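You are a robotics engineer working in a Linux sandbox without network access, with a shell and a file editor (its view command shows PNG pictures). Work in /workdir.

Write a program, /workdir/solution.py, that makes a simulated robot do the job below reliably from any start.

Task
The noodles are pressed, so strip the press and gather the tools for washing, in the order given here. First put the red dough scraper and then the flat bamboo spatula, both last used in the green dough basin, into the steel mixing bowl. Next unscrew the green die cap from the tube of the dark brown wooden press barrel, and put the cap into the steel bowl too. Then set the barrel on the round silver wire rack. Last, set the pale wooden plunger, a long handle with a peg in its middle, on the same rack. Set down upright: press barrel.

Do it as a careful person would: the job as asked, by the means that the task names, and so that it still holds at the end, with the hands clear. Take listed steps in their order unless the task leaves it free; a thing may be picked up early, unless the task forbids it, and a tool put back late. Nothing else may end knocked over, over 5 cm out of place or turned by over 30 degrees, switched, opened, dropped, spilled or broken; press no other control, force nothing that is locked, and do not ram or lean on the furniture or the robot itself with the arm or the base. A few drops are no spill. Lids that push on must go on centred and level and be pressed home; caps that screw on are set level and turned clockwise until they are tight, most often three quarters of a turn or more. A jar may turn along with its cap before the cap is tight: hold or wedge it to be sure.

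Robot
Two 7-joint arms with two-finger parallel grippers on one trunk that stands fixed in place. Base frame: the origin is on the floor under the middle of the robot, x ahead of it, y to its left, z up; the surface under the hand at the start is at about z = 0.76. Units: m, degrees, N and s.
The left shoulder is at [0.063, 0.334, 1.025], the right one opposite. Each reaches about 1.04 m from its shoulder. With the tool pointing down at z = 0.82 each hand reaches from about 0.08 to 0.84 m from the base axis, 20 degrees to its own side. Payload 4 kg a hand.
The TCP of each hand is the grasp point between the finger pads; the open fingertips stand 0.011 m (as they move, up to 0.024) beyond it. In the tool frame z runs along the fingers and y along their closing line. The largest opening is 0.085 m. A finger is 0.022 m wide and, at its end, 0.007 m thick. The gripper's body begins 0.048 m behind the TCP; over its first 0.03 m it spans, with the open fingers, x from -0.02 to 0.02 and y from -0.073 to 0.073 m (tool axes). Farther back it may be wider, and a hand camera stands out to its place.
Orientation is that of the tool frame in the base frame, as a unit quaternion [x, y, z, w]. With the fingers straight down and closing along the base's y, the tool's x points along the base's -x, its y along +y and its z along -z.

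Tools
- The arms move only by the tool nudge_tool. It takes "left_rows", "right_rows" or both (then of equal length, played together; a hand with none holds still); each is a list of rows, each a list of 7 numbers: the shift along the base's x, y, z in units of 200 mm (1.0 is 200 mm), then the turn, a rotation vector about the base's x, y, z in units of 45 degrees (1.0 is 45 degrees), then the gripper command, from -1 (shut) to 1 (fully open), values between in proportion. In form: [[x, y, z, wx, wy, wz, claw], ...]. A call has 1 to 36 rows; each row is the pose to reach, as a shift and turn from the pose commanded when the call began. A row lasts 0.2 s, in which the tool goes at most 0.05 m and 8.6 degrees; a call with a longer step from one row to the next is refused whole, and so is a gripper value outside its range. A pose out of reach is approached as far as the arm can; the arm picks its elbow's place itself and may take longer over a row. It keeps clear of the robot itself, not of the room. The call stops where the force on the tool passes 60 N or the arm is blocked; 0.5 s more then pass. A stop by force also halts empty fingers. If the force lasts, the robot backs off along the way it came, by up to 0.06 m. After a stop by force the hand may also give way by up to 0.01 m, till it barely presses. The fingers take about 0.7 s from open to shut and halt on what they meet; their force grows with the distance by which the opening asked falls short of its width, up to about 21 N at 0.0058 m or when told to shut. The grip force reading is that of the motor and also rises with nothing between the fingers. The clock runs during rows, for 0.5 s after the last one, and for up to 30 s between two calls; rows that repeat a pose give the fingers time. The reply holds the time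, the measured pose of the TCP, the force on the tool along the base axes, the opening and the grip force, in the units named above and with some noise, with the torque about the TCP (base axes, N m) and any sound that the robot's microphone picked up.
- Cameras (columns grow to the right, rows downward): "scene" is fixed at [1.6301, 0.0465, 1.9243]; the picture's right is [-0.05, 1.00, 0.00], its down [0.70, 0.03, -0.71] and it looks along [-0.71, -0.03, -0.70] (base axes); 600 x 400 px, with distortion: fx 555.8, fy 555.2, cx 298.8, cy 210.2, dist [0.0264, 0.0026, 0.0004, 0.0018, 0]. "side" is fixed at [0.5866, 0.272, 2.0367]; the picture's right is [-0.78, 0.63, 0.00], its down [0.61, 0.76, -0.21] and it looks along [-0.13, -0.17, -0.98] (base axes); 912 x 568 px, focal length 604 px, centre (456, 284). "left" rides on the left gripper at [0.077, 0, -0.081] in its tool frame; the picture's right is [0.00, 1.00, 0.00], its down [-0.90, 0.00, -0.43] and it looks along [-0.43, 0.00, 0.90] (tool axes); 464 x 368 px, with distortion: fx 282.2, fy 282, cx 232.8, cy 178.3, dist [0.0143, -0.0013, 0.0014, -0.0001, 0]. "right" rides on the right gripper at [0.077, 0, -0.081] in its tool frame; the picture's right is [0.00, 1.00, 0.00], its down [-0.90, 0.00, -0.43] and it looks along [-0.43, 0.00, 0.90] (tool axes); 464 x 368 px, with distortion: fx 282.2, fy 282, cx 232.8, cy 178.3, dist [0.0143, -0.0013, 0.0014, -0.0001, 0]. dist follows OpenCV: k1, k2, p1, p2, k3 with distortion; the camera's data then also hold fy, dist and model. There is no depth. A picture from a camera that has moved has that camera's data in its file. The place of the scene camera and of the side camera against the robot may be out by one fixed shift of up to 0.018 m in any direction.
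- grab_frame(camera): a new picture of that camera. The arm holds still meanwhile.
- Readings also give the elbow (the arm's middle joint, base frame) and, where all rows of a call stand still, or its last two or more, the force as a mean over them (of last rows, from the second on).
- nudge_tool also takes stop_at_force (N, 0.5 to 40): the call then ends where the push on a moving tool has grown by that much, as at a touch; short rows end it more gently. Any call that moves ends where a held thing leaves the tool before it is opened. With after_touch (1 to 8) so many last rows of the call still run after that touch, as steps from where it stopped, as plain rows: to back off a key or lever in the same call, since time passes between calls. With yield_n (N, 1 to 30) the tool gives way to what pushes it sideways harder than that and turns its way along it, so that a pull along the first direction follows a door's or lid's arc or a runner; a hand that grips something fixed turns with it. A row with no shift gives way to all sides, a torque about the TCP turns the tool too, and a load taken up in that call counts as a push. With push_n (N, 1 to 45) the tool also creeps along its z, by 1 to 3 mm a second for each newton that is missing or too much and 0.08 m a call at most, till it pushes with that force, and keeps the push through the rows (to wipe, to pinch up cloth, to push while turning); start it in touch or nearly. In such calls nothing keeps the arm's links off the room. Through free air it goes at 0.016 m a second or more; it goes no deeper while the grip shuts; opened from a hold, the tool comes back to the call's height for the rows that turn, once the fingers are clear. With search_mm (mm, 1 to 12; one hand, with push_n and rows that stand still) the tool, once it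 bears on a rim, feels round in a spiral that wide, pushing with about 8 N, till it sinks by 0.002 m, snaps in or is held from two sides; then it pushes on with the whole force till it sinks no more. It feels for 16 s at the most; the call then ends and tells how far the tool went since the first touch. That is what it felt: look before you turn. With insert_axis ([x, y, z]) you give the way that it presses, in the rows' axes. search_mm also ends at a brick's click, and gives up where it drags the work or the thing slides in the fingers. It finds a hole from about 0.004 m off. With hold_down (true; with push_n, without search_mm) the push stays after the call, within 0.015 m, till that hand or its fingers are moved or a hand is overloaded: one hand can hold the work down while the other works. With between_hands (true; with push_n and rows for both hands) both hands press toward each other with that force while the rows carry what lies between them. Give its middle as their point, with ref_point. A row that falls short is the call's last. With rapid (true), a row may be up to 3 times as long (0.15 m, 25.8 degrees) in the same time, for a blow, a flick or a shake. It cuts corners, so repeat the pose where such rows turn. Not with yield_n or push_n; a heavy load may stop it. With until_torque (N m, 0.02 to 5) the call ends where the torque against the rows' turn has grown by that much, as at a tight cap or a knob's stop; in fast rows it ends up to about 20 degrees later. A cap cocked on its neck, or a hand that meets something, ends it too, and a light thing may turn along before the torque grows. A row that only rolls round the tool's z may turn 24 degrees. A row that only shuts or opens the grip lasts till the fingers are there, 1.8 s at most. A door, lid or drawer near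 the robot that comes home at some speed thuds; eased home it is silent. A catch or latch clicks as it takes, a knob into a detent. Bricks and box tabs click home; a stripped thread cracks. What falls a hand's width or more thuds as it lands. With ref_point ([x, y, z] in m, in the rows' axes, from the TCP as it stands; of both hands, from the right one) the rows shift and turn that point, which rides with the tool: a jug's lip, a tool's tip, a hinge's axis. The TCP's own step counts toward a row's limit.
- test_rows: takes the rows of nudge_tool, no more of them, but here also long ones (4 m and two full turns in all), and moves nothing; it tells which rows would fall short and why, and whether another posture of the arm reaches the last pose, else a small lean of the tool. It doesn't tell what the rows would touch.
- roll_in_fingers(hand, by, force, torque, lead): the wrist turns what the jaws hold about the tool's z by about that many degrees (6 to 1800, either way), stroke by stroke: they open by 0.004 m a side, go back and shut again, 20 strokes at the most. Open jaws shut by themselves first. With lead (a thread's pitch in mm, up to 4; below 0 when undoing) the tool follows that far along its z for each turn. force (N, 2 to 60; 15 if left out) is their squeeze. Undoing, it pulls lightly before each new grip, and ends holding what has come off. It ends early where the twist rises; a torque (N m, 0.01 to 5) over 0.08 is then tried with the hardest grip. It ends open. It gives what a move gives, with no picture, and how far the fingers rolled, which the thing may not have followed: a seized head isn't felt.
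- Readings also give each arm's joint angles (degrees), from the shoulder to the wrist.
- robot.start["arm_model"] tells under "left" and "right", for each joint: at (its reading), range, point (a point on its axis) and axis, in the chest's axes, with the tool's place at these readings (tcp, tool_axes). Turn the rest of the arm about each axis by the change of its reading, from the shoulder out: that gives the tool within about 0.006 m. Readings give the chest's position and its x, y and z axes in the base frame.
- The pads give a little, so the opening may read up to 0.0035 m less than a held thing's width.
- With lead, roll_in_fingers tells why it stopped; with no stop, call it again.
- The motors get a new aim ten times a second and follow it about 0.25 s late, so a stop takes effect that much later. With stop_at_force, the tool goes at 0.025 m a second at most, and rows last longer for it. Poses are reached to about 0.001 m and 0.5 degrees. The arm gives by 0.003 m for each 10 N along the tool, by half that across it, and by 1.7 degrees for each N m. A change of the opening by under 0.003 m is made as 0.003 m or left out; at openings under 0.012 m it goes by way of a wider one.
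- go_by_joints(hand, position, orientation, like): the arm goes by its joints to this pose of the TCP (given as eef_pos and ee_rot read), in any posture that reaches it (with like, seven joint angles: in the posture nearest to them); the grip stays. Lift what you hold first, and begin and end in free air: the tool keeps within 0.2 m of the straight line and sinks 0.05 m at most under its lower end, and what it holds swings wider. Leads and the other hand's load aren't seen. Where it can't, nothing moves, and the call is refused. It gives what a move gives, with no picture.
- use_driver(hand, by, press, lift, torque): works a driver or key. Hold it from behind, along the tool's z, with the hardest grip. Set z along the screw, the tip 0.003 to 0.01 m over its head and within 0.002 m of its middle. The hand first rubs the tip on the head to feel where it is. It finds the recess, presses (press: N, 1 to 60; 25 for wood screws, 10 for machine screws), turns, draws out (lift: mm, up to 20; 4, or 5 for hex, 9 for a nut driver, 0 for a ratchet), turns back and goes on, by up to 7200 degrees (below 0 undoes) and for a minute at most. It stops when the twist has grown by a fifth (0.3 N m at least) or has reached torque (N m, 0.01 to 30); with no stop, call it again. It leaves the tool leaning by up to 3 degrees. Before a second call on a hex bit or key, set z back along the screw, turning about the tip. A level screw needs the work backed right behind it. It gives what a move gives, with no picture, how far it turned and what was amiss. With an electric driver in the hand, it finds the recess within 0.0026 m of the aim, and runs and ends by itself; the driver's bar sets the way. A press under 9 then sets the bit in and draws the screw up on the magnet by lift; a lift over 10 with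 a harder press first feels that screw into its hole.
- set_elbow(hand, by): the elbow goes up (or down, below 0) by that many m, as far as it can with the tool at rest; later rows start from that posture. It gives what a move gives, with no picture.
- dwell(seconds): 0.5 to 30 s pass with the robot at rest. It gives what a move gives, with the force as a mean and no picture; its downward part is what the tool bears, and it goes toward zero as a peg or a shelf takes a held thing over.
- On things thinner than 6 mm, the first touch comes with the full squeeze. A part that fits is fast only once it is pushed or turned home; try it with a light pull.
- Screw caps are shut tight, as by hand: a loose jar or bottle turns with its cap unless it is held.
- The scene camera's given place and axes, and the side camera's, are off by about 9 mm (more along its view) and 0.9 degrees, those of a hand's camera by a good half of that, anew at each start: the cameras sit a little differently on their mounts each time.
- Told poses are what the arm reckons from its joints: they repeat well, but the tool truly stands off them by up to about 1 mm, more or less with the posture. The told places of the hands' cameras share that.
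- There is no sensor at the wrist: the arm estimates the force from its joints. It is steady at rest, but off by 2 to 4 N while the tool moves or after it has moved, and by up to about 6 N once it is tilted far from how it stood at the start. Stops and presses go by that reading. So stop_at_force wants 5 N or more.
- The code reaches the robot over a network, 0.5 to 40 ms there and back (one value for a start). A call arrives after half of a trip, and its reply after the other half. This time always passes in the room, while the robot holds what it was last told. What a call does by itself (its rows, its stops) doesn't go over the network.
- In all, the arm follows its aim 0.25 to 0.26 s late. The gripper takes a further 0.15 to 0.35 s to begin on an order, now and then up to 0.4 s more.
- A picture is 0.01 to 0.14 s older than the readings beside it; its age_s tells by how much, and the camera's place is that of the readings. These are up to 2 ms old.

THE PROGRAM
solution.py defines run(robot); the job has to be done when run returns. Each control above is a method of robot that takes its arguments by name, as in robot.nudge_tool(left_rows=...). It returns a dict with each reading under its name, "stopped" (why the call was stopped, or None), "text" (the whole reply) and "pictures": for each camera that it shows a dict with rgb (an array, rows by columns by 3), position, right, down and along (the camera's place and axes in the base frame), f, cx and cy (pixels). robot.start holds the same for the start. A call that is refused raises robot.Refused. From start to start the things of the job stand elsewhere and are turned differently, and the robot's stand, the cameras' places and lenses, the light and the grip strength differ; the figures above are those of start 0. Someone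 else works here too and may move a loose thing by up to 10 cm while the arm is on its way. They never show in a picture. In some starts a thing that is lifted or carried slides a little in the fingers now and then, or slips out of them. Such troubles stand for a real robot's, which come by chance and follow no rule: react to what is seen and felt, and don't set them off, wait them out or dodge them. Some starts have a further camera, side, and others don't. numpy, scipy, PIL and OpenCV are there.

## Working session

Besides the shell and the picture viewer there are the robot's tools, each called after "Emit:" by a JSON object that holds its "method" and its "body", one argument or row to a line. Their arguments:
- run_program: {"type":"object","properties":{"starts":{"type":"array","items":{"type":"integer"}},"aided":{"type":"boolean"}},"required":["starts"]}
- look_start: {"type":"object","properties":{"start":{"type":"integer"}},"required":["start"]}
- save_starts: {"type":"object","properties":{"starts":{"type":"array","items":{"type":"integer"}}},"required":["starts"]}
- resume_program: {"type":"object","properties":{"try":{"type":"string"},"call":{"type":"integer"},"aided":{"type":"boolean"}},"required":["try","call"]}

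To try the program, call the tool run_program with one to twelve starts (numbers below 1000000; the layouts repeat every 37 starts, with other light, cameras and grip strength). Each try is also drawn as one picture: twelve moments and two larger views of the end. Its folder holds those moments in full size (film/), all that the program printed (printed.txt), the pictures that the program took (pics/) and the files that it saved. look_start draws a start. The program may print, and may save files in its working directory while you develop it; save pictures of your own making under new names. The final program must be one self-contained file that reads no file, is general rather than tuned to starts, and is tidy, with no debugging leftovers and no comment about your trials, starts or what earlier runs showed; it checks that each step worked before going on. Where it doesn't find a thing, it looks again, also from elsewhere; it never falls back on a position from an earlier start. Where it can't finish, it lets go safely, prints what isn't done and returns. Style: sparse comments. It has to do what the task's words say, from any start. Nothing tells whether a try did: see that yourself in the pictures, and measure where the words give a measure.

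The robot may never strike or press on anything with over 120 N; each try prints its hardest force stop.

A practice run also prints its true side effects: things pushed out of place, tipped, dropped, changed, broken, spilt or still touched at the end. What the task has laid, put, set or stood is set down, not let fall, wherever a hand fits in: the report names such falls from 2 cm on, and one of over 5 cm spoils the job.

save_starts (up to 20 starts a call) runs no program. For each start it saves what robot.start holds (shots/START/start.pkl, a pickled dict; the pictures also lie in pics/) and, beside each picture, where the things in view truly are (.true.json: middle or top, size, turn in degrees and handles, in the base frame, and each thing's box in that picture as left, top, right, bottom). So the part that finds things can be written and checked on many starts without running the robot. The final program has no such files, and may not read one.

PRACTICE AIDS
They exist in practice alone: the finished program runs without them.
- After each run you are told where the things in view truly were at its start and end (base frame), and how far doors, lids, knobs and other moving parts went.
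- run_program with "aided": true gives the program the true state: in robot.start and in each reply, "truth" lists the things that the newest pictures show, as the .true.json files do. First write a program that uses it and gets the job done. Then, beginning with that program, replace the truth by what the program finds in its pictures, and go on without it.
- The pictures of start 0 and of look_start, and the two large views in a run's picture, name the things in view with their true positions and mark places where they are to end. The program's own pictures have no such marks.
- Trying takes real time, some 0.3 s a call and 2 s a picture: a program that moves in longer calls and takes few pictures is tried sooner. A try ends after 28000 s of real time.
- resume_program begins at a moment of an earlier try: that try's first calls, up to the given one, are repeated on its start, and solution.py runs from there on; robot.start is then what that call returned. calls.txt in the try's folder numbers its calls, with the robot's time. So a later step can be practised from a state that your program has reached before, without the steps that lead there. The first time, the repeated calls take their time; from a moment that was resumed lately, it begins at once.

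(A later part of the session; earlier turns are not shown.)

```bash
cd /workdir; cat src/a_head.py src/b_see.py
```

```text
"""Strip a noodle press and gather its tools for washing.

Things are found by fitting simple solids to the hand cameras' pictures. The left hand clears the
basin and steadies the barrel; the right hand unscrews the cap and fills the rack.
"""
import contextlib
import functools
import itertools
import math
from dataclasses import dataclass
from typing import NamedTuple

import cv2
import numpy as np
from scipy.optimize import least_squares
from scipy.spatial import ConvexHull, cKDTree
from scipy.spatial.transform import Rotation

TABLE = 0.76
BOWL_RIM, BOWL_RADIUS = 0.885, 0.13
BOWL_WALL = np.array([(0.057, 0.767), (0.093, 0.805), (0.114, 0.845), (BOWL_RADIUS, BOWL_RIM)])  # radius, z
BASIN_RIM, BASIN_RADIUS = 0.911, 0.188
RACK_TOP, RACK_RADIUS = 0.81, 0.19
UP = np.array([0.0, 0.0, 1.0])


class Trouble(Exception):
    """The job cannot go on."""


class Setback(Trouble):
    """A step went wrong in a way that a fresh look and another attempt may mend."""


class FellShort(Setback):
    """The arm did not get to where it was sent."""


class Pose(NamedTuple):
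    p: np.ndarray
    R: np.ndarray

    def at(self, local):
        return self.p + np.asarray(local, float) @ self.R.T

    def times(self, other):
        return Pose(self.at(other.p), self.R @ other.R)

    def inverse(self):
        return Pose(-self.p @ self.R, self.R.T)

    def shifted(self, by):
        return Pose(self.p + by, self.R)

    def at_height(self, z):
        return Pose(level(self.p, z), self.R)

    @property
    def yaw(self):
        return bearing(self.R[:, 0])

    @property
    def tilt(self):
        return angle_between(self.R[:, 2], UP)


def turn(rotvec):
    return Rotation.from_rotvec(rotvec).as_matrix()


def rz(degrees):
    return turn([0, 0, math.radians(degrees)])


def ry(degrees):
    return turn([0, math.radians(degrees), 0])


def tool(yaw, lean=0.0):
    """Fingers down with the camera behind the heading yaw; a lean above 0 raises the camera."""
    return rz(yaw) @ ry(lean) @ np.diag([-1.0, 1.0, -1.0])


def heading(yaw):
    return rz(yaw)[:, 0]


def bearing(v):
    return math.degrees(math.atan2(v[1], v[0]))


def wrap(degrees):
    return (degrees + 180) % 360 - 180


def angle_between(a, b):
    return math.degrees(math.atan2(np.linalg.norm(np.cross(a, b)), a @ b))


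def apart(a, b):
    """Level distance between points."""
    return np.linalg.norm((np.asarray(a) - b)[..., :2], axis=-1)


def level(p, z):
    return np.array([p[0], p[1], z])


def fingertip(width):
    """How far the fingertips stand beyond the TCP at this opening."""
    sine = width / 0.114 - 0.1045
    return 0.011 + 0.057 * (math.sqrt(1 - sine * sine) - 0.766)


# Seeing

# Middle and spread of (log brightness, log red/green, log green/blue), measured against the table.
COLOURS = {
    'red': ((-0.5, 1.25, -0.45), (0.7, 0.5, 0.35)),
    'green': ((-0.1, -0.42, 0.18), (0.7, 0.15, 0.16)),
    'basin': ((-0.9, -0.33, -0.02), (0.7, 0.15, 0.15)),
    'bamboo': ((-0.2, 0.12, 0.38), (0.5, 0.13, 0.2)),
    'dark': ((-0.65, 0.27, 0.05), (0.5, 0.17, 0.15)),
    'wood': ((-0.1, 0.04, 0.14), (0.7, 0.12, 0.15)),
    'steel': ((-0.3, -0.08, -0.08), (0.7, 0.08, 0.09)),
}


class View:
    """A hand camera's picture without distortion, with the fingers masked out."""

    def __init__(self, picture, hand_pose, width):
        self.K = np.array([[picture['f'], 0, picture['cx']],
                           [0, picture.get('fy', picture['f']), picture['cy']], [0, 0, 1]])
        distortion = np.array(picture.get('dist', np.zeros(5)), float)
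        self.rgb = cv2.undistort(np.ascontiguousarray(picture['rgb']), self.K, distortion)
        axes = np.array([picture['right'], picture['down'], picture['along']]).T
        self.told = Pose(np.array(picture['position'], float), Rotation.from_matrix(axes).as_matrix())
        self.adjust(np.zeros(6), None)
        self.clear = np.zeros(self.rgb.shape[:2], np.uint8)
        self.clear[4:-4, 4:-4] = 1
        end, inner = fingertip(width) + 0.002, width / 2 - 0.002
        section = [(0.013, inner, end), (0.013, inner + 0.012, end), (0.02, inner, -0.04), (0.02, 0.08, -0.04)]
        for side in (1, -1):
            finger = hand_pose.at([(s * x, side * y, z) for x, y, z in section for s in (1, -1)])
            cv2.fillConvexPoly(self.clear, cv2.convexHull(self.pixels(finger).astype(np.int32)), 0)

    def adjust(self, mount, white):
        """Apply the camera's mounting error (turn, shift), and the table's colour as its white point."""
        self.eye, self.axes = self.told.at(mount[3:]), self.told.R @ turn(mount[:3])
        self.white = white
        self.maps = {}

    def pixels(self, points):
        seen = (points - self.eye) @ self.axes @ self.K.T
        return seen[..., :2] / np.maximum(seen[..., 2:], 1e-3)

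    def on_table(self, pixels):
        rays = np.c_[pixels, np.ones(len(pixels))] @ (self.axes @ np.linalg.inv(self.K)).T
        return self.eye + rays * (TABLE - self.eye[2]) / np.minimum(rays[:, 2:], -1e-3)

    def map(self, kind, blur=0, surround=0):
        """Per-pixel evidence for a colour or for edges: smoothed, and less that of the surround (pixels)."""
        key = kind, blur, surround
        if key not in self.maps:
            if surround:
                around = np.maximum(cv2.blur(self.map(kind), (surround, surround)), 0)
                self.maps[key] = self.map(kind, blur) - 0.8 * around * self.clear
            elif blur:
                self.maps[key] = cv2.GaussianBlur(self.map(kind), (0, 0), blur)
            else:
                maker = {'tones': self.tones, 'edges': self.edges, 'pale': self.pale}.get(kind)
                self.maps[key] = np.float32(maker() if maker else self.colour(kind))
        return self.maps[key]

    def tones(self):
        smooth = cv2.GaussianBlur(np.float32(self.rgb), (0, 0), 0.8)
        r, g, b = cv2.split(np.log((smooth + 4) / (self.white + 4)))
        return cv2.merge([(r + g + b) / 3, r - g, g - b])

    def colour(self, name):
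        if name.startswith('doughy '):
            return np.maximum(self.map(name.split()[1]), 0)
        middle, spread = np.float32(COLOURS[name])
        distance = np.linalg.norm((self.map('tones') - middle) / spread, axis=2)
        return np.clip(2 * (1.4 - distance), -0.6, 1) * self.clear

    def pale(self):
        """Pale wood differs from the table only by being yellower than what lies around it."""
        yellow = self.map('tones')[..., 2]
        span = 2 * int(self.K[0, 0] * 0.08 / (self.eye[2] - TABLE + 0.1)) + 1
        around = (cv2.medianBlur(np.uint8(np.clip(yellow * 200 + 128, 0, 255)), span) - 128.0) / 200
        return np.clip((yellow - around) / 0.04 - 1, -0.6, self.map('wood')) * self.clear

    def edges(self):
        """Local edge strength as a vector at twice the gradient's angle."""
        tones = self.map('tones') * np.float32([1, 2, 2])
        gx, gy = (cv2.Sobel(tones, cv2.CV_32F, *d, scale=1 / 8) for d in ((1, 0), (0, 1)))
        field = np.dstack([(gx * gx - gy * gy).sum(2), (2 * gx * gy).sum(2)])
        energy = np.linalg.norm(field, axis=2) + 1e-9
        around = cv2.GaussianBlur(energy, (0, 0), 4) + 0.03 ** 2
        return field * (0.6 * self.clear / np.sqrt(energy * around))[..., None]


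def mounting_error(views):
    """The turn and shift of a hand camera that make its views of the table's grain agree."""
    sift = cv2.SIFT_create(1500, contrastThreshold=0.01)
    features = []
    for view in views:
        keys, descriptors = sift.detectAndCompute(cv2.cvtColor(view.rgb, cv2.COLOR_RGB2GRAY), view.clear)
        if len(keys) > 1:
            features.append((view, np.array([key.pt for key in keys]) - 0.25, descriptors))
    pairs = []
    for (first, a, a_looks), (second, b, b_looks) in itertools.combinations(features, 2):
        matches = cv2.BFMatcher().knnMatch(a_looks, b_looks, k=2)
        i, j = np.array([(m.queryIdx, m.trainIdx) for m, rival in matches
                         if m.distance < 0.85 * rival.distance], int).reshape(-1, 2).T
        near = apart(first.on_table(a[i]), second.on_table(b[j])) < 0.04
        pairs.append((first, a[i][near], second, b[j][near]))

    def gaps(mount):
        for view in views:
            view.adjust(mount, None)
        found = [(first.on_table(a) - second.on_table(b))[:, :2].ravel() for first, a, second, b in pairs]
        return np.concatenate(found + [mount * np.repeat([0.1, 0.2], 3)])

    mount = np.zeros(6)
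    for scale in (0.008, 0.003, 0.001):
        mount = least_squares(gaps, mount, loss='cauchy', f_scale=scale, x_scale=0.01).x
    if np.sum(np.abs(gaps(mount)) < 0.001) < 100:
        raise Trouble('a hand camera sees too little of the table to be aligned')
    return mount


def table_colour(views, beyond):
    """The table's colour in these views, taken where it is mostly bare: beyond some x."""
    samples = []
    for view in views:
        v, u = np.nonzero(view.clear)
        samples.append(view.rgb[v, u][view.on_table(np.c_[u, v])[:, 0] > beyond])
    return np.median(np.vstack(samples), axis=0)


def half_octave(x):
    return 2 ** (round(2 * math.log2(x)) / 2)


class Shape:
    """A thing as convex parts (corners, colour), sampled on its faces and along its edges."""

    def __init__(self, *parts):
        rng = np.random.default_rng(0)
        hulls = [ConvexHull(corners) for corners, _ in parts]
        self.corners = np.vstack([corners for corners, _ in parts])
        self.size = float(np.ptp(self.corners, axis=0).max())
        self.girth = ConvexHull(self.corners[:, :2]).area
        self.surround = 1.5 * float(np.ptp(self.corners[:, 1])) + 0.02

        def exposed(points, own):
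            depths = [(points @ h.equations[:, :3].T + h.equations[:, 3]).max(1) for h in hulls if h is not own]
            return np.all(np.reshape(depths, (-1, len(points))) > 1e-4, axis=0)

        self.faces, edges = [], []
        for hull, (_, colour) in zip(hulls, parts):
            triangles, normals = hull.points[hull.simplices], hull.equations[:, :3]
            if colour:
                sides = triangles[:, 1:] - triangles[:, :1]
                areas = np.cumsum(np.linalg.norm(np.cross(sides[:, 0], sides[:, 1]), axis=1))
                count = round(500 * hull.area / sum(h.area for h, part in zip(hulls, parts) if part[1]))
                which = rng.permutation(np.searchsorted(areas, (np.arange(count) + 0.5) / count * areas[-1]))
                points = np.einsum('nk,nkj->nj', rng.dirichlet([1, 1, 1], count), triangles[which])
                keep = exposed(points, hull)
                self.faces.append((colour, np.float32(points[keep]), np.float32(normals[which][keep])))
            for (i, k), j in np.ndenumerate(hull.neighbors):
                if j > i and normals[i] @ normals[j] < 0.9999:
                    a, b = np.delete(triangles[i], k, axis=0)
                    count = math.ceil(30 * np.linalg.norm(b - a) / self.size)
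                    points = a + np.outer((np.arange(count) + 0.5) / count, b - a)
                    edges += [(p, (b - a) / count, normals[i], normals[j]) for p in points[exposed(points, hull)]]
        self.edges = np.float32(rng.permutation(edges)).transpose(1, 0, 2)
        self.top_area = sum(np.maximum(normals[:, 2], 0).sum() for _, _, normals in self.faces)
        self.points = np.vstack([self.edges[0]] + [points for _, points, _ in self.faces])

    def score(self, view, p, R, blur, stride):
        """How well each pose explains the picture, by colour and outline: 0 for none, about 1 at best."""
        camera = view.axes @ view.K.T
        M = np.float32(R.transpose(0, 2, 1) @ camera)
        offset = np.float32((p - view.eye) @ camera)[:, None]
        eye = np.float32(np.einsum('ni,nij->nj', view.eye - p, R))
        distance = np.linalg.norm(eye, axis=1)[:, None]
        scale, nearness = view.K[0, 0] / np.median(distance), np.median(distance) / distance[:, 0]
        blur, surround = half_octave(max(0.7, blur * scale)), int(half_octave(self.surround * scale)) | 1

        def project(points):
            seen = points @ M + offset
            depth = np.maximum(seen[..., 2], 0.02)
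            return seen[..., 0] / depth, seen[..., 1] / depth, depth

        def facing(points, normals):
            return (eye @ normals.T - (points * normals).sum(1)) / distance

        faces = 0
        for colour, points, normals in self.faces:
            u, v, _ = project(points[::stride])
            weight = np.maximum(facing(points[::stride], normals[::stride]), 0)
            faces += (weight * cv2.remap(view.map(colour, blur, surround), u, v, cv2.INTER_LINEAR)).sum(1)
        points, along, first, second = self.edges[:, ::stride]
        u, v, depth = project(points)
        du, dv, _ = project(points + along)
        du, dv = du - u, dv - v
        weight = depth / (np.hypot(du, dv) + 1e-6) * (facing(points, first) * facing(points, second) < 0)
        field = cv2.remap(view.map('edges', blur), u, v, cv2.INTER_LINEAR)
        outline = (weight * (field[..., 0] * (dv * dv - du * du) - field[..., 1] * 2 * du * dv)).sum(1)
        outline *= max(1, blur / 1.5) ** 0.5 / view.K[0, 0]
        return stride * nearness * (nearness * faces / self.top_area + outline / self.girth) / 2

    def fit(self, views, p, R, freedom, step):
        """Refine the best of the seed poses, coarse to fine; returns a pose and its score."""
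        rng = np.random.default_rng(0)

        def rate(p, R, stride):
            scores = [np.concatenate([self.score(view, p[i:i + 2000], R[i:i + 2000], step / 2, stride)
                                      for i in range(0, len(p), 2000)]) for view in views]
            return np.mean(np.maximum(scores, np.divide(scores, 4)), axis=0)  # it may be hidden in some views

        scores = rate(p, R, 4)
        order = np.argsort(-scores)[:4000]
        cells = np.c_[p[order] / (4 * step), R[order, :, 0], R[order, :, 2]].round()
        distinct = order[np.unique(cells, axis=0, return_index=True)[1]]
        p, R, scores = p[distinct], R[distinct], scores[distinct]
        lever = np.multiply(freedom, [1, 1, 1, 4 / self.size, 4 / self.size, 2.5 / self.size])
        for kept in (120, 70, 40, 30, 20, 12, 8, 6, 4, 3, 2, 2, 1, 1, 1, 1):
            best = np.argsort(-scores)[:kept]
            count = min(200, 1000 // len(best))
            noise = rng.normal(size=(len(best), count, 6)) * lever * step * 0.6
            noise *= rng.random(noise.shape) < 0.7
            noise[:, 0] = 0
            p = (p[best, None] + noise[..., :3]).reshape(-1, 3)
            R = turn(noise[..., 3:].reshape(-1, 3)) @ np.repeat(R[best], count, axis=0)
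            scores = rate(p, R, 2 if kept > 10 else 1)
            best = scores.reshape(-1, count).argmax(1) + count * np.arange(len(best))
            p, R, scores, step = p[best], R[best], scores[best], max(0.78 * step, 0.0005)
        return Pose(p[0], R[0]), float(scores[0])

    def seeds(self, centre, reach):
        step = min(0.012, self.size / 8)
        count = int(np.clip(12 * (2 * reach / step) ** 2, 8000, 60000))
        rng = np.random.default_rng(0)
        p = centre + rng.uniform(-reach, reach, (count, 3)) * [1, 1, 0]
        return p, turn(np.outer(rng.uniform(0, 2 * math.pi, count), UP)), step

    def slide(self, views, pose, reach):
        """Search within reach of a pose, keeping its height and tilt."""
        p, R, step = self.seeds(pose.p, reach)
        p[0], R[0] = pose.p, np.eye(3)
        return self.fit(views, p, R @ pose.R, (1, 1, 0, 0, 0, 1), step)

    def tumble(self, views, spot, reach):
        """Search within reach of a spot, at any height and any way up."""
        p, R, step = self.seeds(spot, reach)
        rng = np.random.default_rng(1)
        p[:, 2] = rng.uniform(TABLE, BASIN_RIM, len(p))
        R[::2] = Rotation.from_quat(rng.normal(size=(len(R[::2]), 4))).as_matrix()
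        return self.fit(views, p, R, (1, 1, 1, 1, 1, 1), step)

    def loosen(self, views, pose):
        """Search near a pose, with its height and tilt free."""
        return self.fit(views, pose.p[None], pose.R[None], (1, 1, 1, 1, 1, 1), 0.012)

    def difference(self, a, b):
        """By how much the thing's outline differs between two poses."""
        directions = np.array([d / np.linalg.norm(d) for d in itertools.product((-1, 0, 1), repeat=3) if any(d)])
        first, second = ((pose.at(self.corners) @ directions.T).max(0) for pose in (a, b))
        return np.abs(first - second).max()


# The things

def prism(outline, bottom, top):
    return np.array([(x, s * y, z) for x, y in outline for s in (1, -1) for z in (bottom, top)])


def drum(radius, bottom, top, corners=9):
    angles = np.linspace(0, math.pi, corners)
    return prism(radius * np.c_[np.cos(angles), np.sin(angles)], bottom, top)


def wing(colour):
    bar, belly = [(0.13, 0.0125), (0.05, 0.016)], [(0.054, 0.016), (0.018, 0.031), (0.001, 0.035)]
    return [(prism(half + [(-x, y) for x, y in half], 0, 0.018), colour) for half in (bar, belly)]


def revolved(*profile):
    """Points on the surface that a (radius, height) profile sweeps about the vertical."""
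    rings = np.vstack([np.linspace(a, b, int(math.dist(a, b) / 0.007) + 2) for a, b in zip(profile, profile[1:])])
    return np.array([level(r * heading(yaw), z) for r, z in rings for yaw in np.arange(0, 360, 0.4 / max(r, 0.01))])


@dataclass(eq=False)
class Thing:
    name: str
    hand: str
    shape: Shape
    least: float            # lowest score that counts as seen
    levels: tuple = ()      # heights at which it stands upright
    shell: np.ndarray = None
    hold: tuple = None      # the point to grip, with the fingertips bite beyond it
    bite: float = 0.0
    opening: float = 0.0
    widths: tuple = ()      # range of the opening while it is held
    round: bool = False


BASIN = Thing('dough basin', 'left',
              Shape((drum(BASIN_RADIUS, -0.002, 0, 25), 'basin'), (drum(0.172, -0.006, -0.005, 25), None)),
              0.12, (BASIN_RIM,), revolved((0.12, -0.15), (0.148, -0.06), (0.172, -0.006), (BASIN_RADIUS, 0)))
BOWL = Thing('steel bowl', 'left',
             Shape((drum(BOWL_RADIUS, -0.002, 0, 25), 'steel'), (drum(0.124, -0.005, -0.004, 25), None)),
             0.2, (BOWL_RIM,), revolved(*BOWL_WALL - [0, BOWL_RIM]))
RACK = Thing('rack', 'right', Shape((drum(RACK_RADIUS, -0.004, 0, 25), 'steel')),
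             0.2, (RACK_TOP,), revolved((0, 0), (RACK_RADIUS, 0)))
SCRAPER = Thing('scraper', 'left',
                Shape((prism([(-0.036, 0.023), (-0.032, 0.027), (-0.012, 0.029)], -0.016, -0.013), 'doughy red'),
                      (prism([(-0.012, 0.03), (-0.009, 0.03)], -0.016, -0.005), 'red'),
                      (np.vstack([prism([(-0.009, 0.0095)], -0.014, -0.008),
                                  prism([(0.035, 0.011)], 0.008, 0.014)]), 'red')),
                0.3, hold=(0.009, 0, -0.002), bite=0.009, opening=0.045, widths=(0.004, 0.036))
SPATULA = Thing('spatula', 'left',
                Shape((prism([(-0.091, 0.009), (-0.015, 0.01)], -0.0025, 0.0025), 'bamboo'),
                      (prism([(-0.015, 0.01), (0.06, 0.0108), (0.085, 0.009), (0.091, 0.003)],
                             -0.0025, 0.0025), 'doughy bamboo')),
                0.22, hold=(0, 0, 0), bite=0.008, opening=0.04, widths=(0.003, 0.03))
CAP = Thing('die cap', 'right', Shape((drum(0.022, -0.006, 0.006), 'green')),
            0.35, hold=(0, 0, 0), bite=0.005, opening=0.058, widths=(0.008, 0.05), round=True)
BARREL = Thing('barrel', 'right',
               Shape(*wing('dark'), (drum(0.019, 0.018, 0.066), 'steel'), (drum(0.019, 0.066, 0.085), 'red'),
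                     (drum(0.018, 0.085, 0.094), None), (drum(0.022, 0.0955, 0.097), None)),
               0.2, (TABLE, RACK_TOP), hold=(0, 0, 0.08), bite=0.013, opening=0.07, widths=(0.03, 0.05), round=True)
PLUNGER = Thing('plunger', 'right', Shape(*wing('pale'), (drum(0.014, 0.018, 0.114), 'pale')),
                0.25, (TABLE, RACK_TOP), hold=(0, 0, 0.095), bite=0.013, opening=0.06, widths=(0.02, 0.036),
                round=True)

TOPPLED = Pose(np.array([0, 0, 0.038]), turn([math.radians(102), 0, 0]))  # barrel or plunger on its side
```

```bash
cd /workdir; cat src/c_arm.py
```

```text
# The arms

CAMERA, WRIST = np.array([0.077, 0, -0.081]), np.array([0, 0, -0.25])
SIGHT = np.array([-0.267, 0, 0.964])  # through the middle of the picture's part that the fingers leave free


@functools.lru_cache(maxsize=None)
def gripper_points(millimetres):
    """Points that fill the fingers, body and camera at an opening, in the tool frame."""
    inner, end = millimetres / 2000, fingertip(millimetres / 1000)
    boxes = [((-0.011, 0.011), (inner, inner + 0.008), (-0.014, end)),
             ((-0.014, 0.014), (inner, inner + 0.022), (-0.035, -0.018)),
             ((-0.02, 0.02), (0, inner + 0.031), (-0.078, -0.04)),
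             ((-0.04, 0.04), (0, 0.045), (-0.18, -0.08)),
             ((0.05, 0.095), (0, 0.025), (-0.11, -0.065))]
    half = np.vstack([list(itertools.product(*(np.linspace(a, b, int((b - a) / 0.014) + 2) for a, b in box)))
                      for box in boxes])
    return np.vstack([half, half * [1, -1, 1]])


class Chain:
    """Kinematics of one arm in the base frame; joint angles in degrees."""

    def __init__(self, start, hand):
        model = start['arm_model'][hand]
        chest = Pose(np.array(start['chest position']), np.array(start['chest axes']).T)
        self.rest = np.array(model['at'])
        self.low, self.high = np.array(model['range']).T
        self.points = chest.at(model['point'])
        self.axes = np.array(model['axis']) @ chest.R.T
        self.axes /= np.linalg.norm(self.axes, axis=1)[:, None]
        self.tool = chest.times(Pose(model['tcp'], Rotation.from_matrix(np.array(model['tool_axes']).T).as_matrix()))

    def forward(self, q):
        """The tool's pose, and a point on each joint's axis and that axis."""
        link, points, axes = Pose(np.zeros(3), np.eye(3)), [], []
        for p, axis, angle in zip(self.points, self.axes, np.radians(q - self.rest)):
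            points.append(link.at(p))
            axes.append(link.R @ axis)
            R = link.R @ cv2.Rodrigues(axis * angle)[0]
            link = Pose(points[-1] - R @ p, R)
        return link.times(self.tool), np.array(points), np.array(axes)

    def solve(self, goal, q, steps=40):
        """Joint angles near q that reach the goal with the elbow high, or None."""
        for i in range(steps):
            pose, points, axes = self.forward(q)
            error = np.r_[goal.p - pose.p, 0.3 * cv2.Rodrigues(goal.R @ pose.R.T)[0].ravel()]
            J = np.vstack([np.cross(axes, pose.p - points).T, 0.3 * axes.T])
            inverse = J.T @ np.linalg.inv(J @ J.T + 1e-4 * np.eye(6))
            rise = np.r_[np.cross(axes[:3], points[3] - points[:3])[:, 2], np.zeros(4)]
            away = np.maximum(self.low + 20 - q, 0) - np.maximum(q - self.high + 20, 0)
            wish = (rise + 0.02 * away) * (i < steps - 8)
            change = np.degrees(inverse @ error + wish - inverse @ (J @ wish))
            q = np.clip(q + change * min(1, 20 / (np.abs(change).max() + 1e-9)), self.low, self.high)
            if np.abs(change).max() < 0.05:
                break
        return q if np.linalg.norm(error) < 0.002 else None

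    def links(self, q):
        """Points along the middle of the upper arm, the forearm and the wrist."""
        pose, points, _ = self.forward(q)
        joints = [points[1], points[3], points[5], pose.at([0, 0, -0.16])]
        return np.vstack([np.linspace(a, b, 10) for a, b in zip(joints, joints[1:])])


class Hand:
    """One arm with its gripper and camera; readings is shared between the hands."""

    def __init__(self, robot, name, readings):
        self.robot, self.name, self.readings = robot, name, readings
        self.side = 1 if name == 'left' else -1
        self.chain = Chain(robot.start, name)
        self.shoulder = self.chain.points[1]
        self.rest = Pose(np.array([0.4, 0.5 * self.side, 1.15]), tool(180, 10))
        self.claw = 1.0
        self.mount, self.white = np.zeros(6), None
        self.load, self.load_pose = None, None

    def read(self, what):
        return np.array(self.readings[f'{self.name}_{what}'])

    @property
    def pose(self):
        return Pose(self.read('eef_pos'), Rotation.from_quat(self.read('ee_rot')).as_matrix())

    @property
    def width(self):
        return float(np.clip(self.read('gripper_width'), 0, 0.085))

    def azimuth(self, p):
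        return bearing(p - self.shoulder)

    def split(self, pose):
        """A tool's orientation as its swing from straight down and its twist, unwrapped about the arm's line."""
        axis = np.cross(-UP, pose.R[:, 2])
        swing = axis / max(np.linalg.norm(axis), 1e-9) * math.radians(angle_between(-UP, pose.R[:, 2]))
        line = self.azimuth(pose.at([0, 0, -0.3]))
        return swing, line, (bearing(-(turn(-swing) @ pose.R)[:, 0]) - line) % 360 - 180

    def posture(self, pose):
        """Joint angles that reach the pose with some travel to spare, or None."""
        _, line, twist = self.split(pose)
        if abs(twist) > 160 or np.linalg.norm(pose.at(WRIST) - self.shoulder) > 0.85:
            return None
        q = self.chain.solve(pose, np.array([-self.side * line, 35, 0, 85, 0, 60, -self.side * twist]))
        if q is not None and q[3] > 32 and np.minimum(q - self.chain.low, self.chain.high - q).min() > 8:
            return q
        return None

    def reaches(self, pose):
        return self.posture(pose) is not None

    def path(self, start, goal, step=0.035):
        """Poses along the straight way, twisting the way round that the last joint allows."""
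        (swing, line, twist), (goal_swing, goal_line, goal_twist) = self.split(start), self.split(goal)
        q = self.read('joint angles')
        if q[5] < 25 or abs(q[4]) > 110:
            goal_twist = twist + wrap(goal_twist - twist)
        elif abs(wrap(twist + self.side * q[6])) < 90:
            twist = wrap(twist + self.side * q[6]) - self.side * q[6]
        yaw, spin = line + twist + 180, wrap(goal_line - line) + goal_twist - twist
        shift, lean = goal.p - start.p, goal_swing - swing
        count = math.ceil(max(np.linalg.norm(shift) / step, (abs(spin) + np.degrees(np.linalg.norm(lean))) / 8, 1))
        return [Pose(start.p + shift * t, turn(swing + lean * t) @ tool(yaw + spin * t))
                for t in np.arange(1, count + 1) / count]

    def command(self, control, **arguments):
        """Call a control, note its readings and return why it stopped, if it did."""
        reply = getattr(self.robot, control)(**arguments)
        self.readings.update(reply)
        return reply['stopped']

    def holds(self, thing):
        return thing.widths[0] < self.width < thing.widths[1]

    def check_load(self):
        if self.load and not self.holds(self.load):
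            raise Setback(f'the {self.load.name} slipped out')

    def move(self, goal, step=0.035, stop_at_force=None, tolerance=0.006):
        """Go straight to the goal; with stop_at_force, True if something was met on the way."""
        guard = {'stop_at_force': stop_at_force} if stop_at_force else {}
        for _ in range(8):
            start = self.pose
            poses = self.path(start, goal, step)
            rows = [[*((pose.p - start.p) / 0.2).tolist(),
                     *(Rotation.from_matrix(pose.R @ start.R.T).as_rotvec(degrees=True) / 45).tolist(), self.claw]
                    for pose in poses[:36]]
            stopped = self.command('nudge_tool', **{self.name + '_rows': rows}, **guard)
            if stopped and 'left the tool' in stopped:
                self.command('dwell', seconds=1)
                self.check_load()
                continue
            self.check_load()
            if stopped and guard:
                return True
            if stopped:
                raise Setback(f'the {self.name} hand was stopped on its way')
            if len(poses) <= 36:
                break
        miss = goal.inverse().times(self.pose)
        if np.linalg.norm(miss.p) > tolerance or Rotation.from_matrix(miss.R).magnitude() > 0.05:
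            raise FellShort(f'the {self.name} hand fell short')
        return False

    def touch(self, goal, slack=0.0):
        """Creep to the goal and on by slack until something is met; an early touch is felt twice."""
        way = (goal.p - self.pose.p) / np.linalg.norm(goal.p - self.pose.p)
        last = math.inf
        while self.move(goal.shifted(way * slack), step=0.004, stop_at_force=5):
            left = (goal.p - self.pose.p) @ way
            if left < 0.008 or last - left < 0.004:
                return True
            last = left
            self.move(self.pose.shifted(-way * 0.005))
        return False

    def jump(self, goal):
        """Go by the joints, into the posture with the elbow high."""
        q = self.posture(goal)
        self.command('go_by_joints', hand=self.name, position=goal.p.tolist(),
                     orientation=Rotation.from_matrix(goal.R).as_quat().tolist(),
                     **({} if q is None else {'like': q.tolist()}))
        self.check_load()

    def straighten(self):
        """Take up the posture with the elbow high again if the arm has wandered far from it."""
        q = self.posture(self.pose)
        if q is None:
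            return
        sag = self.chain.forward(q)[1][3, 2] - self.read('elbow')[2]
        if abs(q[0] - self.read('joint angles')[0]) > 100 and self.pose.p[2] > 0.99:
            self.jump(self.pose)
        elif sag > 0.06:
            self.command('set_elbow', hand=self.name, by=float(sag))

    def grip(self, width):
        self.claw = float(np.clip(width / 0.0425 - 1, -1, 1))
        self.command('nudge_tool', **{self.name + '_rows': [[0, 0, 0, 0, 0, 0, self.claw]]})

    def view(self):
        view = View(self.robot.grab_frame(camera=self.name)['pictures'][self.name], self.pose, self.width)
        view.adjust(self.mount, self.white)
        return view

    def viewpoint(self, spot, height, twist, lean, aside=0.0, orbit=0.0):
        R = tool(self.azimuth(spot) + 180 + twist, lean)
        distance = (spot[2] - height) / (R @ SIGHT)[2]
        R = tool(self.azimuth(spot) + 180 + twist, lean + orbit)
        return Pose(spot + R @ ([0, aside, 0] - SIGHT * distance - CAMERA), R)

    def aim(self, spot, height, count, twists, in_sight=lambda eye: True):
        """One to three poses that show a spot to the camera from a height, as nearly from above as may be."""
        for lean, twist, orbit in itertools.product((15, 30, 0, 45, -15, 55, 65), twists, (-22, 22)):
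            offsets = [(0, 0)] if count == 1 else [(-0.06, 0), (0.06, 0), (0, orbit)][:count]
            poses = [self.viewpoint(spot, height, twist, lean, *offset) for offset in offsets]
            if all(in_sight(pose.at(CAMERA)) and apart(pose.at(WRIST), self.shoulder) > 0.17 for pose in poses):
                if all(self.reaches(pose) for pose in poses):
                    return poses
        return []
```

```bash
cd /workdir; sed -n 1,300p src/d_job.py
```

```text
# The job

NEAR, FAR = TABLE + 0.37, TABLE + 0.52  # camera heights for a close and for a wide look
FREE_AIR = 0.97                         # an empty hand travels at least this high
STANDOFF = 0.055
MIDDLE = np.array([0.62, -0.03, TABLE])
CAP_SEAT = Pose(np.array([0, 0, 0.091]), np.eye(3))
SWEEP = [np.array([x, y, TABLE]) for x in (0.4, 0.65, 0.9) for y in np.arange(-0.75, 0.76, 0.25)]


def upright(p, yaw=0.0):
    return Pose(np.asarray(p, float), rz(yaw))


def back(pose, by):
    """A tool's pose drawn back along its fingers."""
    return pose.shifted(-pose.R[:, 2] * by)


def best(fits):
    return max(fits, key=lambda fit: fit[1])


def cheapest(options, possible, what):
    """The first of the (cost, option) pairs, by rising cost, that is possible."""
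    for _, option in sorted(options, key=lambda pair: pair[0]):
        if possible(option):
            return option
    raise Setback(f'there is no way to {what}')


class Job:
    def __init__(self, robot):
        self.robot = robot
        readings = dict(robot.start)
        self.hands = {name: Hand(robot, name, readings) for name in ('left', 'right')}
        self.left, self.right = self.hands.values()
        self.places = {}
        self.views = []
        self.fallen = set()
        self.doubted = None

    # Room to move

    def obstacles(self, *ignored):
        clouds = [pose.at(thing.shape.points if thing.shell is None else thing.shell)
                  for thing, pose in self.places.items() if thing not in ignored]
        return cKDTree(np.vstack(clouds + [np.zeros((1, 3))]))

    @staticmethod
    def bulk(hand, pose, width=None):
        """Points of the gripper and its load with the tool at a pose."""
        points = gripper_points(round(1000 * (hand.width if width is None else width)))
        if hand.load:
            points = np.vstack([points, hand.load_pose.at(hand.load.shape.points[::2])])
        return pose.at(points)

    def room(self, hand, pose, obstacles, width=None):
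        return obstacles.query(self.bulk(hand, pose, width), distance_upper_bound=0.05)[0].min()

    def fits(self, hand, poses, obstacles, margin, width=None):
        """Whether the arm can take all these poses and keep the margin from the obstacles."""
        if any(self.room(hand, pose, obstacles, width) < margin for pose in poses):
            return False
        for pose in poses:
            q = hand.posture(pose)
            if q is None:
                return False
            links = hand.chain.links(q)
            if min(obstacles.query(links, distance_upper_bound=0.1)[0].min(), links[:, 2].min() - TABLE) < 0.06:
                return False
        return True

    def go(self, hand, goal):
        """Up as far as needed to pass over everything, across, and down to the goal."""
        start, obstacles = hand.pose, self.obstacles(hand.load)
        margin, lowest = (0.025, TABLE) if hand.load else (0.035, FREE_AIR)
        for z in np.arange(min(max(lowest, min(start.p[2], goal.p[2])), 1.09), 1.1, 0.01):
            up, over = (pose.at_height(max(z, pose.p[2])) for pose in (start, goal))
            if all(self.room(hand, pose, obstacles) > margin and self.bulk(hand, pose)[:, 2].min() > TABLE + margin
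                   for pose in [up] + hand.path(up, over)):
                break
        try:
            if up.p[2] > start.p[2] + 0.002:
                hand.move(up, tolerance=0.015)
            hand.move(over, tolerance=0.015)
        except FellShort:
            with contextlib.suppress(FellShort):
                hand.move(hand.pose.at_height(max(hand.pose.p[2], 1.05)))
            hand.jump(over.at_height(max(over.p[2], 1.05)))
        hand.straighten()
        if np.linalg.norm(hand.pose.p - goal.p) > 0.002:
            hand.move(goal)

    def withdraw(self, hand):
        if hand.pose.p[2] < FREE_AIR - 0.01:
            with contextlib.suppress(FellShort):
                if not hand.load:
                    hand.move(back(hand.pose, STANDOFF))
                hand.move(hand.pose.at_height(max(FREE_AIR, hand.pose.p[2])))

    def park(self, hand):
        if np.linalg.norm(hand.pose.p - hand.rest.p) > 0.02:
            self.withdraw(hand)
            self.go(hand, hand.rest)

    # Finding things

    def survey(self):
        for hand in (self.right, self.left):
            hand.jump(hand.rest)
            hand.grip(0.085)
        self.look_over(self.left, (BASIN, BOWL), [(0.46, 0.46), (0.46, 0.08)])
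        self.look_over(self.right, (RACK, BARREL, PLUNGER), [(0.55, -0.48), (0.5, -0.12), (0.88, -0.12)])
        return True

    def look_over(self, hand, things, spots):
        """Align a hand's camera on the table's grain, and note where things stand in its part of the table."""
        wide = [(spot, view) for spot in spots for view in self.look(hand, level(spot, TABLE), FAR + 0.03)]
        close = [view for twist in (60, 0, -60) for view in self.look(hand, MIDDLE, NEAR, twists=[twist])]
        self.park(hand)
        hand.mount = mounting_error([view for _, view in wide] + close)
        hand.white = table_colour(close, MIDDLE[0])
        for _, view in wide:
            view.adjust(hand.mount, hand.white)
        for thing in things:
            pose, score = best(thing.shape.slide([view], upright(level(spot, thing.levels[0])), 0.3)
                               for spot, view in wide)
            if score > thing.least:
                self.places[thing] = pose
            else:
                self.locate(thing, pose.p)
                self.park(hand)

    def look(self, hand, spot, height, count=1, twists=(0, 60, -60, 100, -100)):
        vessels = self.obstacles(*set(self.places) - {BOWL, BASIN})

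        def in_sight(eye):
            return vessels.query(spot + np.outer(np.arange(0.1, 0.7, 0.02), eye - spot))[0].min() > 0.018

        self.views = []
        close = count > 1 and height == NEAR
        for pose in close and hand.aim(spot, height, count, twists, in_sight) or hand.aim(spot, height, count, twists):
            self.go(hand, pose)
            self.views.append(hand.view())
        return self.views

    @staticmethod
    def recognise(thing, views, spot, reach):
        """The best pose for a thing near a spot; standing, unless another way of lying fits clearly better."""
        shape, floors = thing.shape, [upright(level(spot, z)) for z in thing.levels]
        standing = [shape.slide(views, floor, reach) for floor in floors]
        if not thing.hold:
            return best(standing)
        toppled = [shape.slide(views, floor.times(TOPPLED), reach) for floor in floors]
        loose = best([shape.tumble(views, spot, reach)] + [shape.loosen(views, pose) for pose, _ in standing + toppled])
        for found in filter(None, (standing, toppled)):
            pose, score = best(found)
            if score > loose[1] - 0.04 or shape.difference(pose, loose[0]) < 0.01:
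                return pose, score
        return loose

    def locate(self, thing, near=None, hand=None):
        """Look where the thing was last seen or is expected, then ever farther from there."""
        hand = hand or self.hands[thing.hand]
        close = NEAR if thing.hold else FAR
        spot = self.places[thing].p if thing in self.places else near
        looks = [(spot, close)] * (thing in self.places) + [(spot, FAR)]
        looks += [(other, FAR) for other in sorted(SWEEP, key=lambda other: apart(other, spot))
                  if other[1] * hand.side > -0.3]
        second_looks = 6
        while looks:
            spot, height = looks.pop(0)
            count = 1 if not thing.hold else 2 if thing.levels or height == FAR else 3
            if not self.look(hand, spot, height, count):
                continue
            pose, score = self.recognise(thing, self.views, spot, 0.2 if height == FAR else 0.13)
            if score > thing.least and height == close and apart(pose.p, spot) < 0.06:
                self.places[thing] = pose
                return pose
            if score > 0.75 * thing.least and second_looks and (height != close or apart(pose.p, spot) > 0.03):
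                second_looks -= 1
                looks.insert(0, (pose.p, close))
        raise Trouble(f'the {thing.name} is nowhere to be seen')

    def unmoved(self, thing, views):
        """Correct a thing's place from these views; False if it has moved or is not seen."""
        old = self.places[thing]
        pose, score = thing.shape.slide(views, old, 0.11)
        if score < 0.7 * thing.least:
            return False
        self.places[thing] = pose
        return thing.shape.difference(old, pose) < 0.016

    def in_bowl(self, pose):
        if apart(pose.p, self.places[BOWL].p) < 0.21:
            self.unmoved(BOWL, self.views)
        return apart(pose.p, self.places[BOWL].p) < 0.095 and pose.p[2] < BOWL_RIM - 0.025

    def on_rack(self, pose):
        if pose.tilt > 8 or abs(pose.p[2] - RACK_TOP) > 0.012:
            return False
        self.unmoved(RACK, self.views)
        return apart(pose.p, self.places[RACK].p) < 0.12

    # Picking up and setting down

    def choose_grip(self, hand, thing):
        """The most nearly vertical grip for which the hand has room."""
        pose, options = self.places[thing], []
        lines = [(pose.R @ heading(90 + yaw), abs(wrap(2 * yaw)) / 20)
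                 for yaw in range(0, 360, 15 if thing.round else 180)]
        if not thing.levels:
            lines += [(pose.R[:, 2], 0), (-pose.R[:, 2], 0)]
        for line, cost in lines:
            if abs(line[2]) > 0.72:
                continue
            if not thing.levels:
                line = heading(bearing(line))
            down = line * line[2] - UP
            down /= np.linalg.norm(down)
            for lean in (0, 15, -15, 30, -30, 42, -42, 54, -54, 66, 76, 85):
                R = np.c_[np.cross(line, down), line, down] @ ry(lean)
                grip = back(Pose(pose.at(thing.hold), R), fingertip(0.03) - thing.bite)
                slant = angle_between(R[:, 2], -UP)
                sunk = TABLE + 0.001 - self.bulk(hand, grip, 0.03)[:, 2].min()
                if sunk > 0.012 * math.cos(math.radians(slant)):
                    continue
                grip = back(grip, max(sunk, 0) / -R[2, 2])
                askew = angle_between(R[:, 2], -pose.R[:, 2]) if thing.levels else 0
                awkward = abs(hand.split(grip)[2]) / 30 + 30 * max(-R[2, 0], 0)  # much twist, camera low
                options.append((cost + max(slant, askew) + askew / 5 + awkward, grip))
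        obstacles = self.obstacles(thing)

        def possible(grip):
            way = [grip, back(grip, STANDOFF / 2)] + [back(grip, STANDOFF).shifted(UP * z) for z in (0, 0.03, 0.07)]
            return self.fits(hand, way, obstacles, 0.005, thing.opening)

        return cheapest(options, possible, f'grip the {thing.name}')

    def pick(self, hand, thing):
        grip, seen = self.choose_grip(hand, thing), self.places[thing]
        hand.grip(thing.opening)
        self.go(hand, back(grip, STANDOFF))
        if not self.unmoved(thing, [hand.view()]):
            # From so close the view may be poor: a thing found again where it was is taken as unmoved.
            doubted, self.doubted = self.doubted, seen
            if doubted is None or thing.shape.difference(doubted, seen) > 0.012:
                raise Setback(f'the {thing.name} may have moved')
            self.places[thing] = seen
        grip = grip.shifted(self.places[thing].at(thing.hold) - seen.at(thing.hold))
        hand.move(back(grip, STANDOFF - 0.005))
        self.close_on(hand, grip)
        if not hand.holds(thing):
            raise Setback(f'the fingers missed the {thing.name}')
        hand.load, hand.load_pose = thing, hand.pose.inverse().times(self.places[thing])
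        self.fallen.discard(thing)
        self.pull_clear(hand)

    def pull_clear(self, hand):
        """Draw the load out from under whatever overhangs it."""
        start, obstacles = hand.pose, self.obstacles(hand.load)
        margin = min(self.room(hand, start, obstacles), 0.009) - 0.002
        for distance, yaw in itertools.product((0, 0.03, 0.05, 0.08, 0.12), range(0, 360, 20)):
            pose = start.shifted(distance * heading(yaw))
            if all(self.room(hand, pose.shifted(UP * z), obstacles) > margin for z in np.arange(0, 0.16, 0.008)):
                if distance:
                    hand.move(pose.shifted(UP * 0.005), step=0.008)
                return

    @staticmethod
    def close_on(hand, grip):
        if hand.touch(grip):
            short = np.linalg.norm(hand.pose.p - grip.p)
            if short > 0.012:
                raise Setback('the fingers met something on their way in')
            hand.move(back(hand.pose, np.clip(0.0065 - short, -0.001, 0.002)))  # they grow longer as they shut
        hand.grip(0)

    def set_down(self, hand, goal, feel):
        """Feel the way down over the last stretch, and let go once the load is borne."""
        self.go(hand, goal.shifted(UP * feel))
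        thing = hand.load
        foot = goal.times(hand.load_pose).at(thing.shape.corners)[:, 2].min()
        hand.touch(goal, foot - TABLE + 0.01)
        self.release(hand)
        self.withdraw(hand)

    def release(self, hand):
        thing, hand.load = hand.load, None
        self.places[thing] = hand.pose.times(hand.load_pose)
        hand.grip(thing.opening)

    def stand(self, hand, targets, floor, suits=lambda target: True):
        """Set the load down at the cheapest of the (cost, upright pose) targets that suits and has room."""
        obstacles = self.obstacles(hand.load, RACK if floor == RACK_TOP else None)
        to_tool = hand.load_pose.inverse()
```

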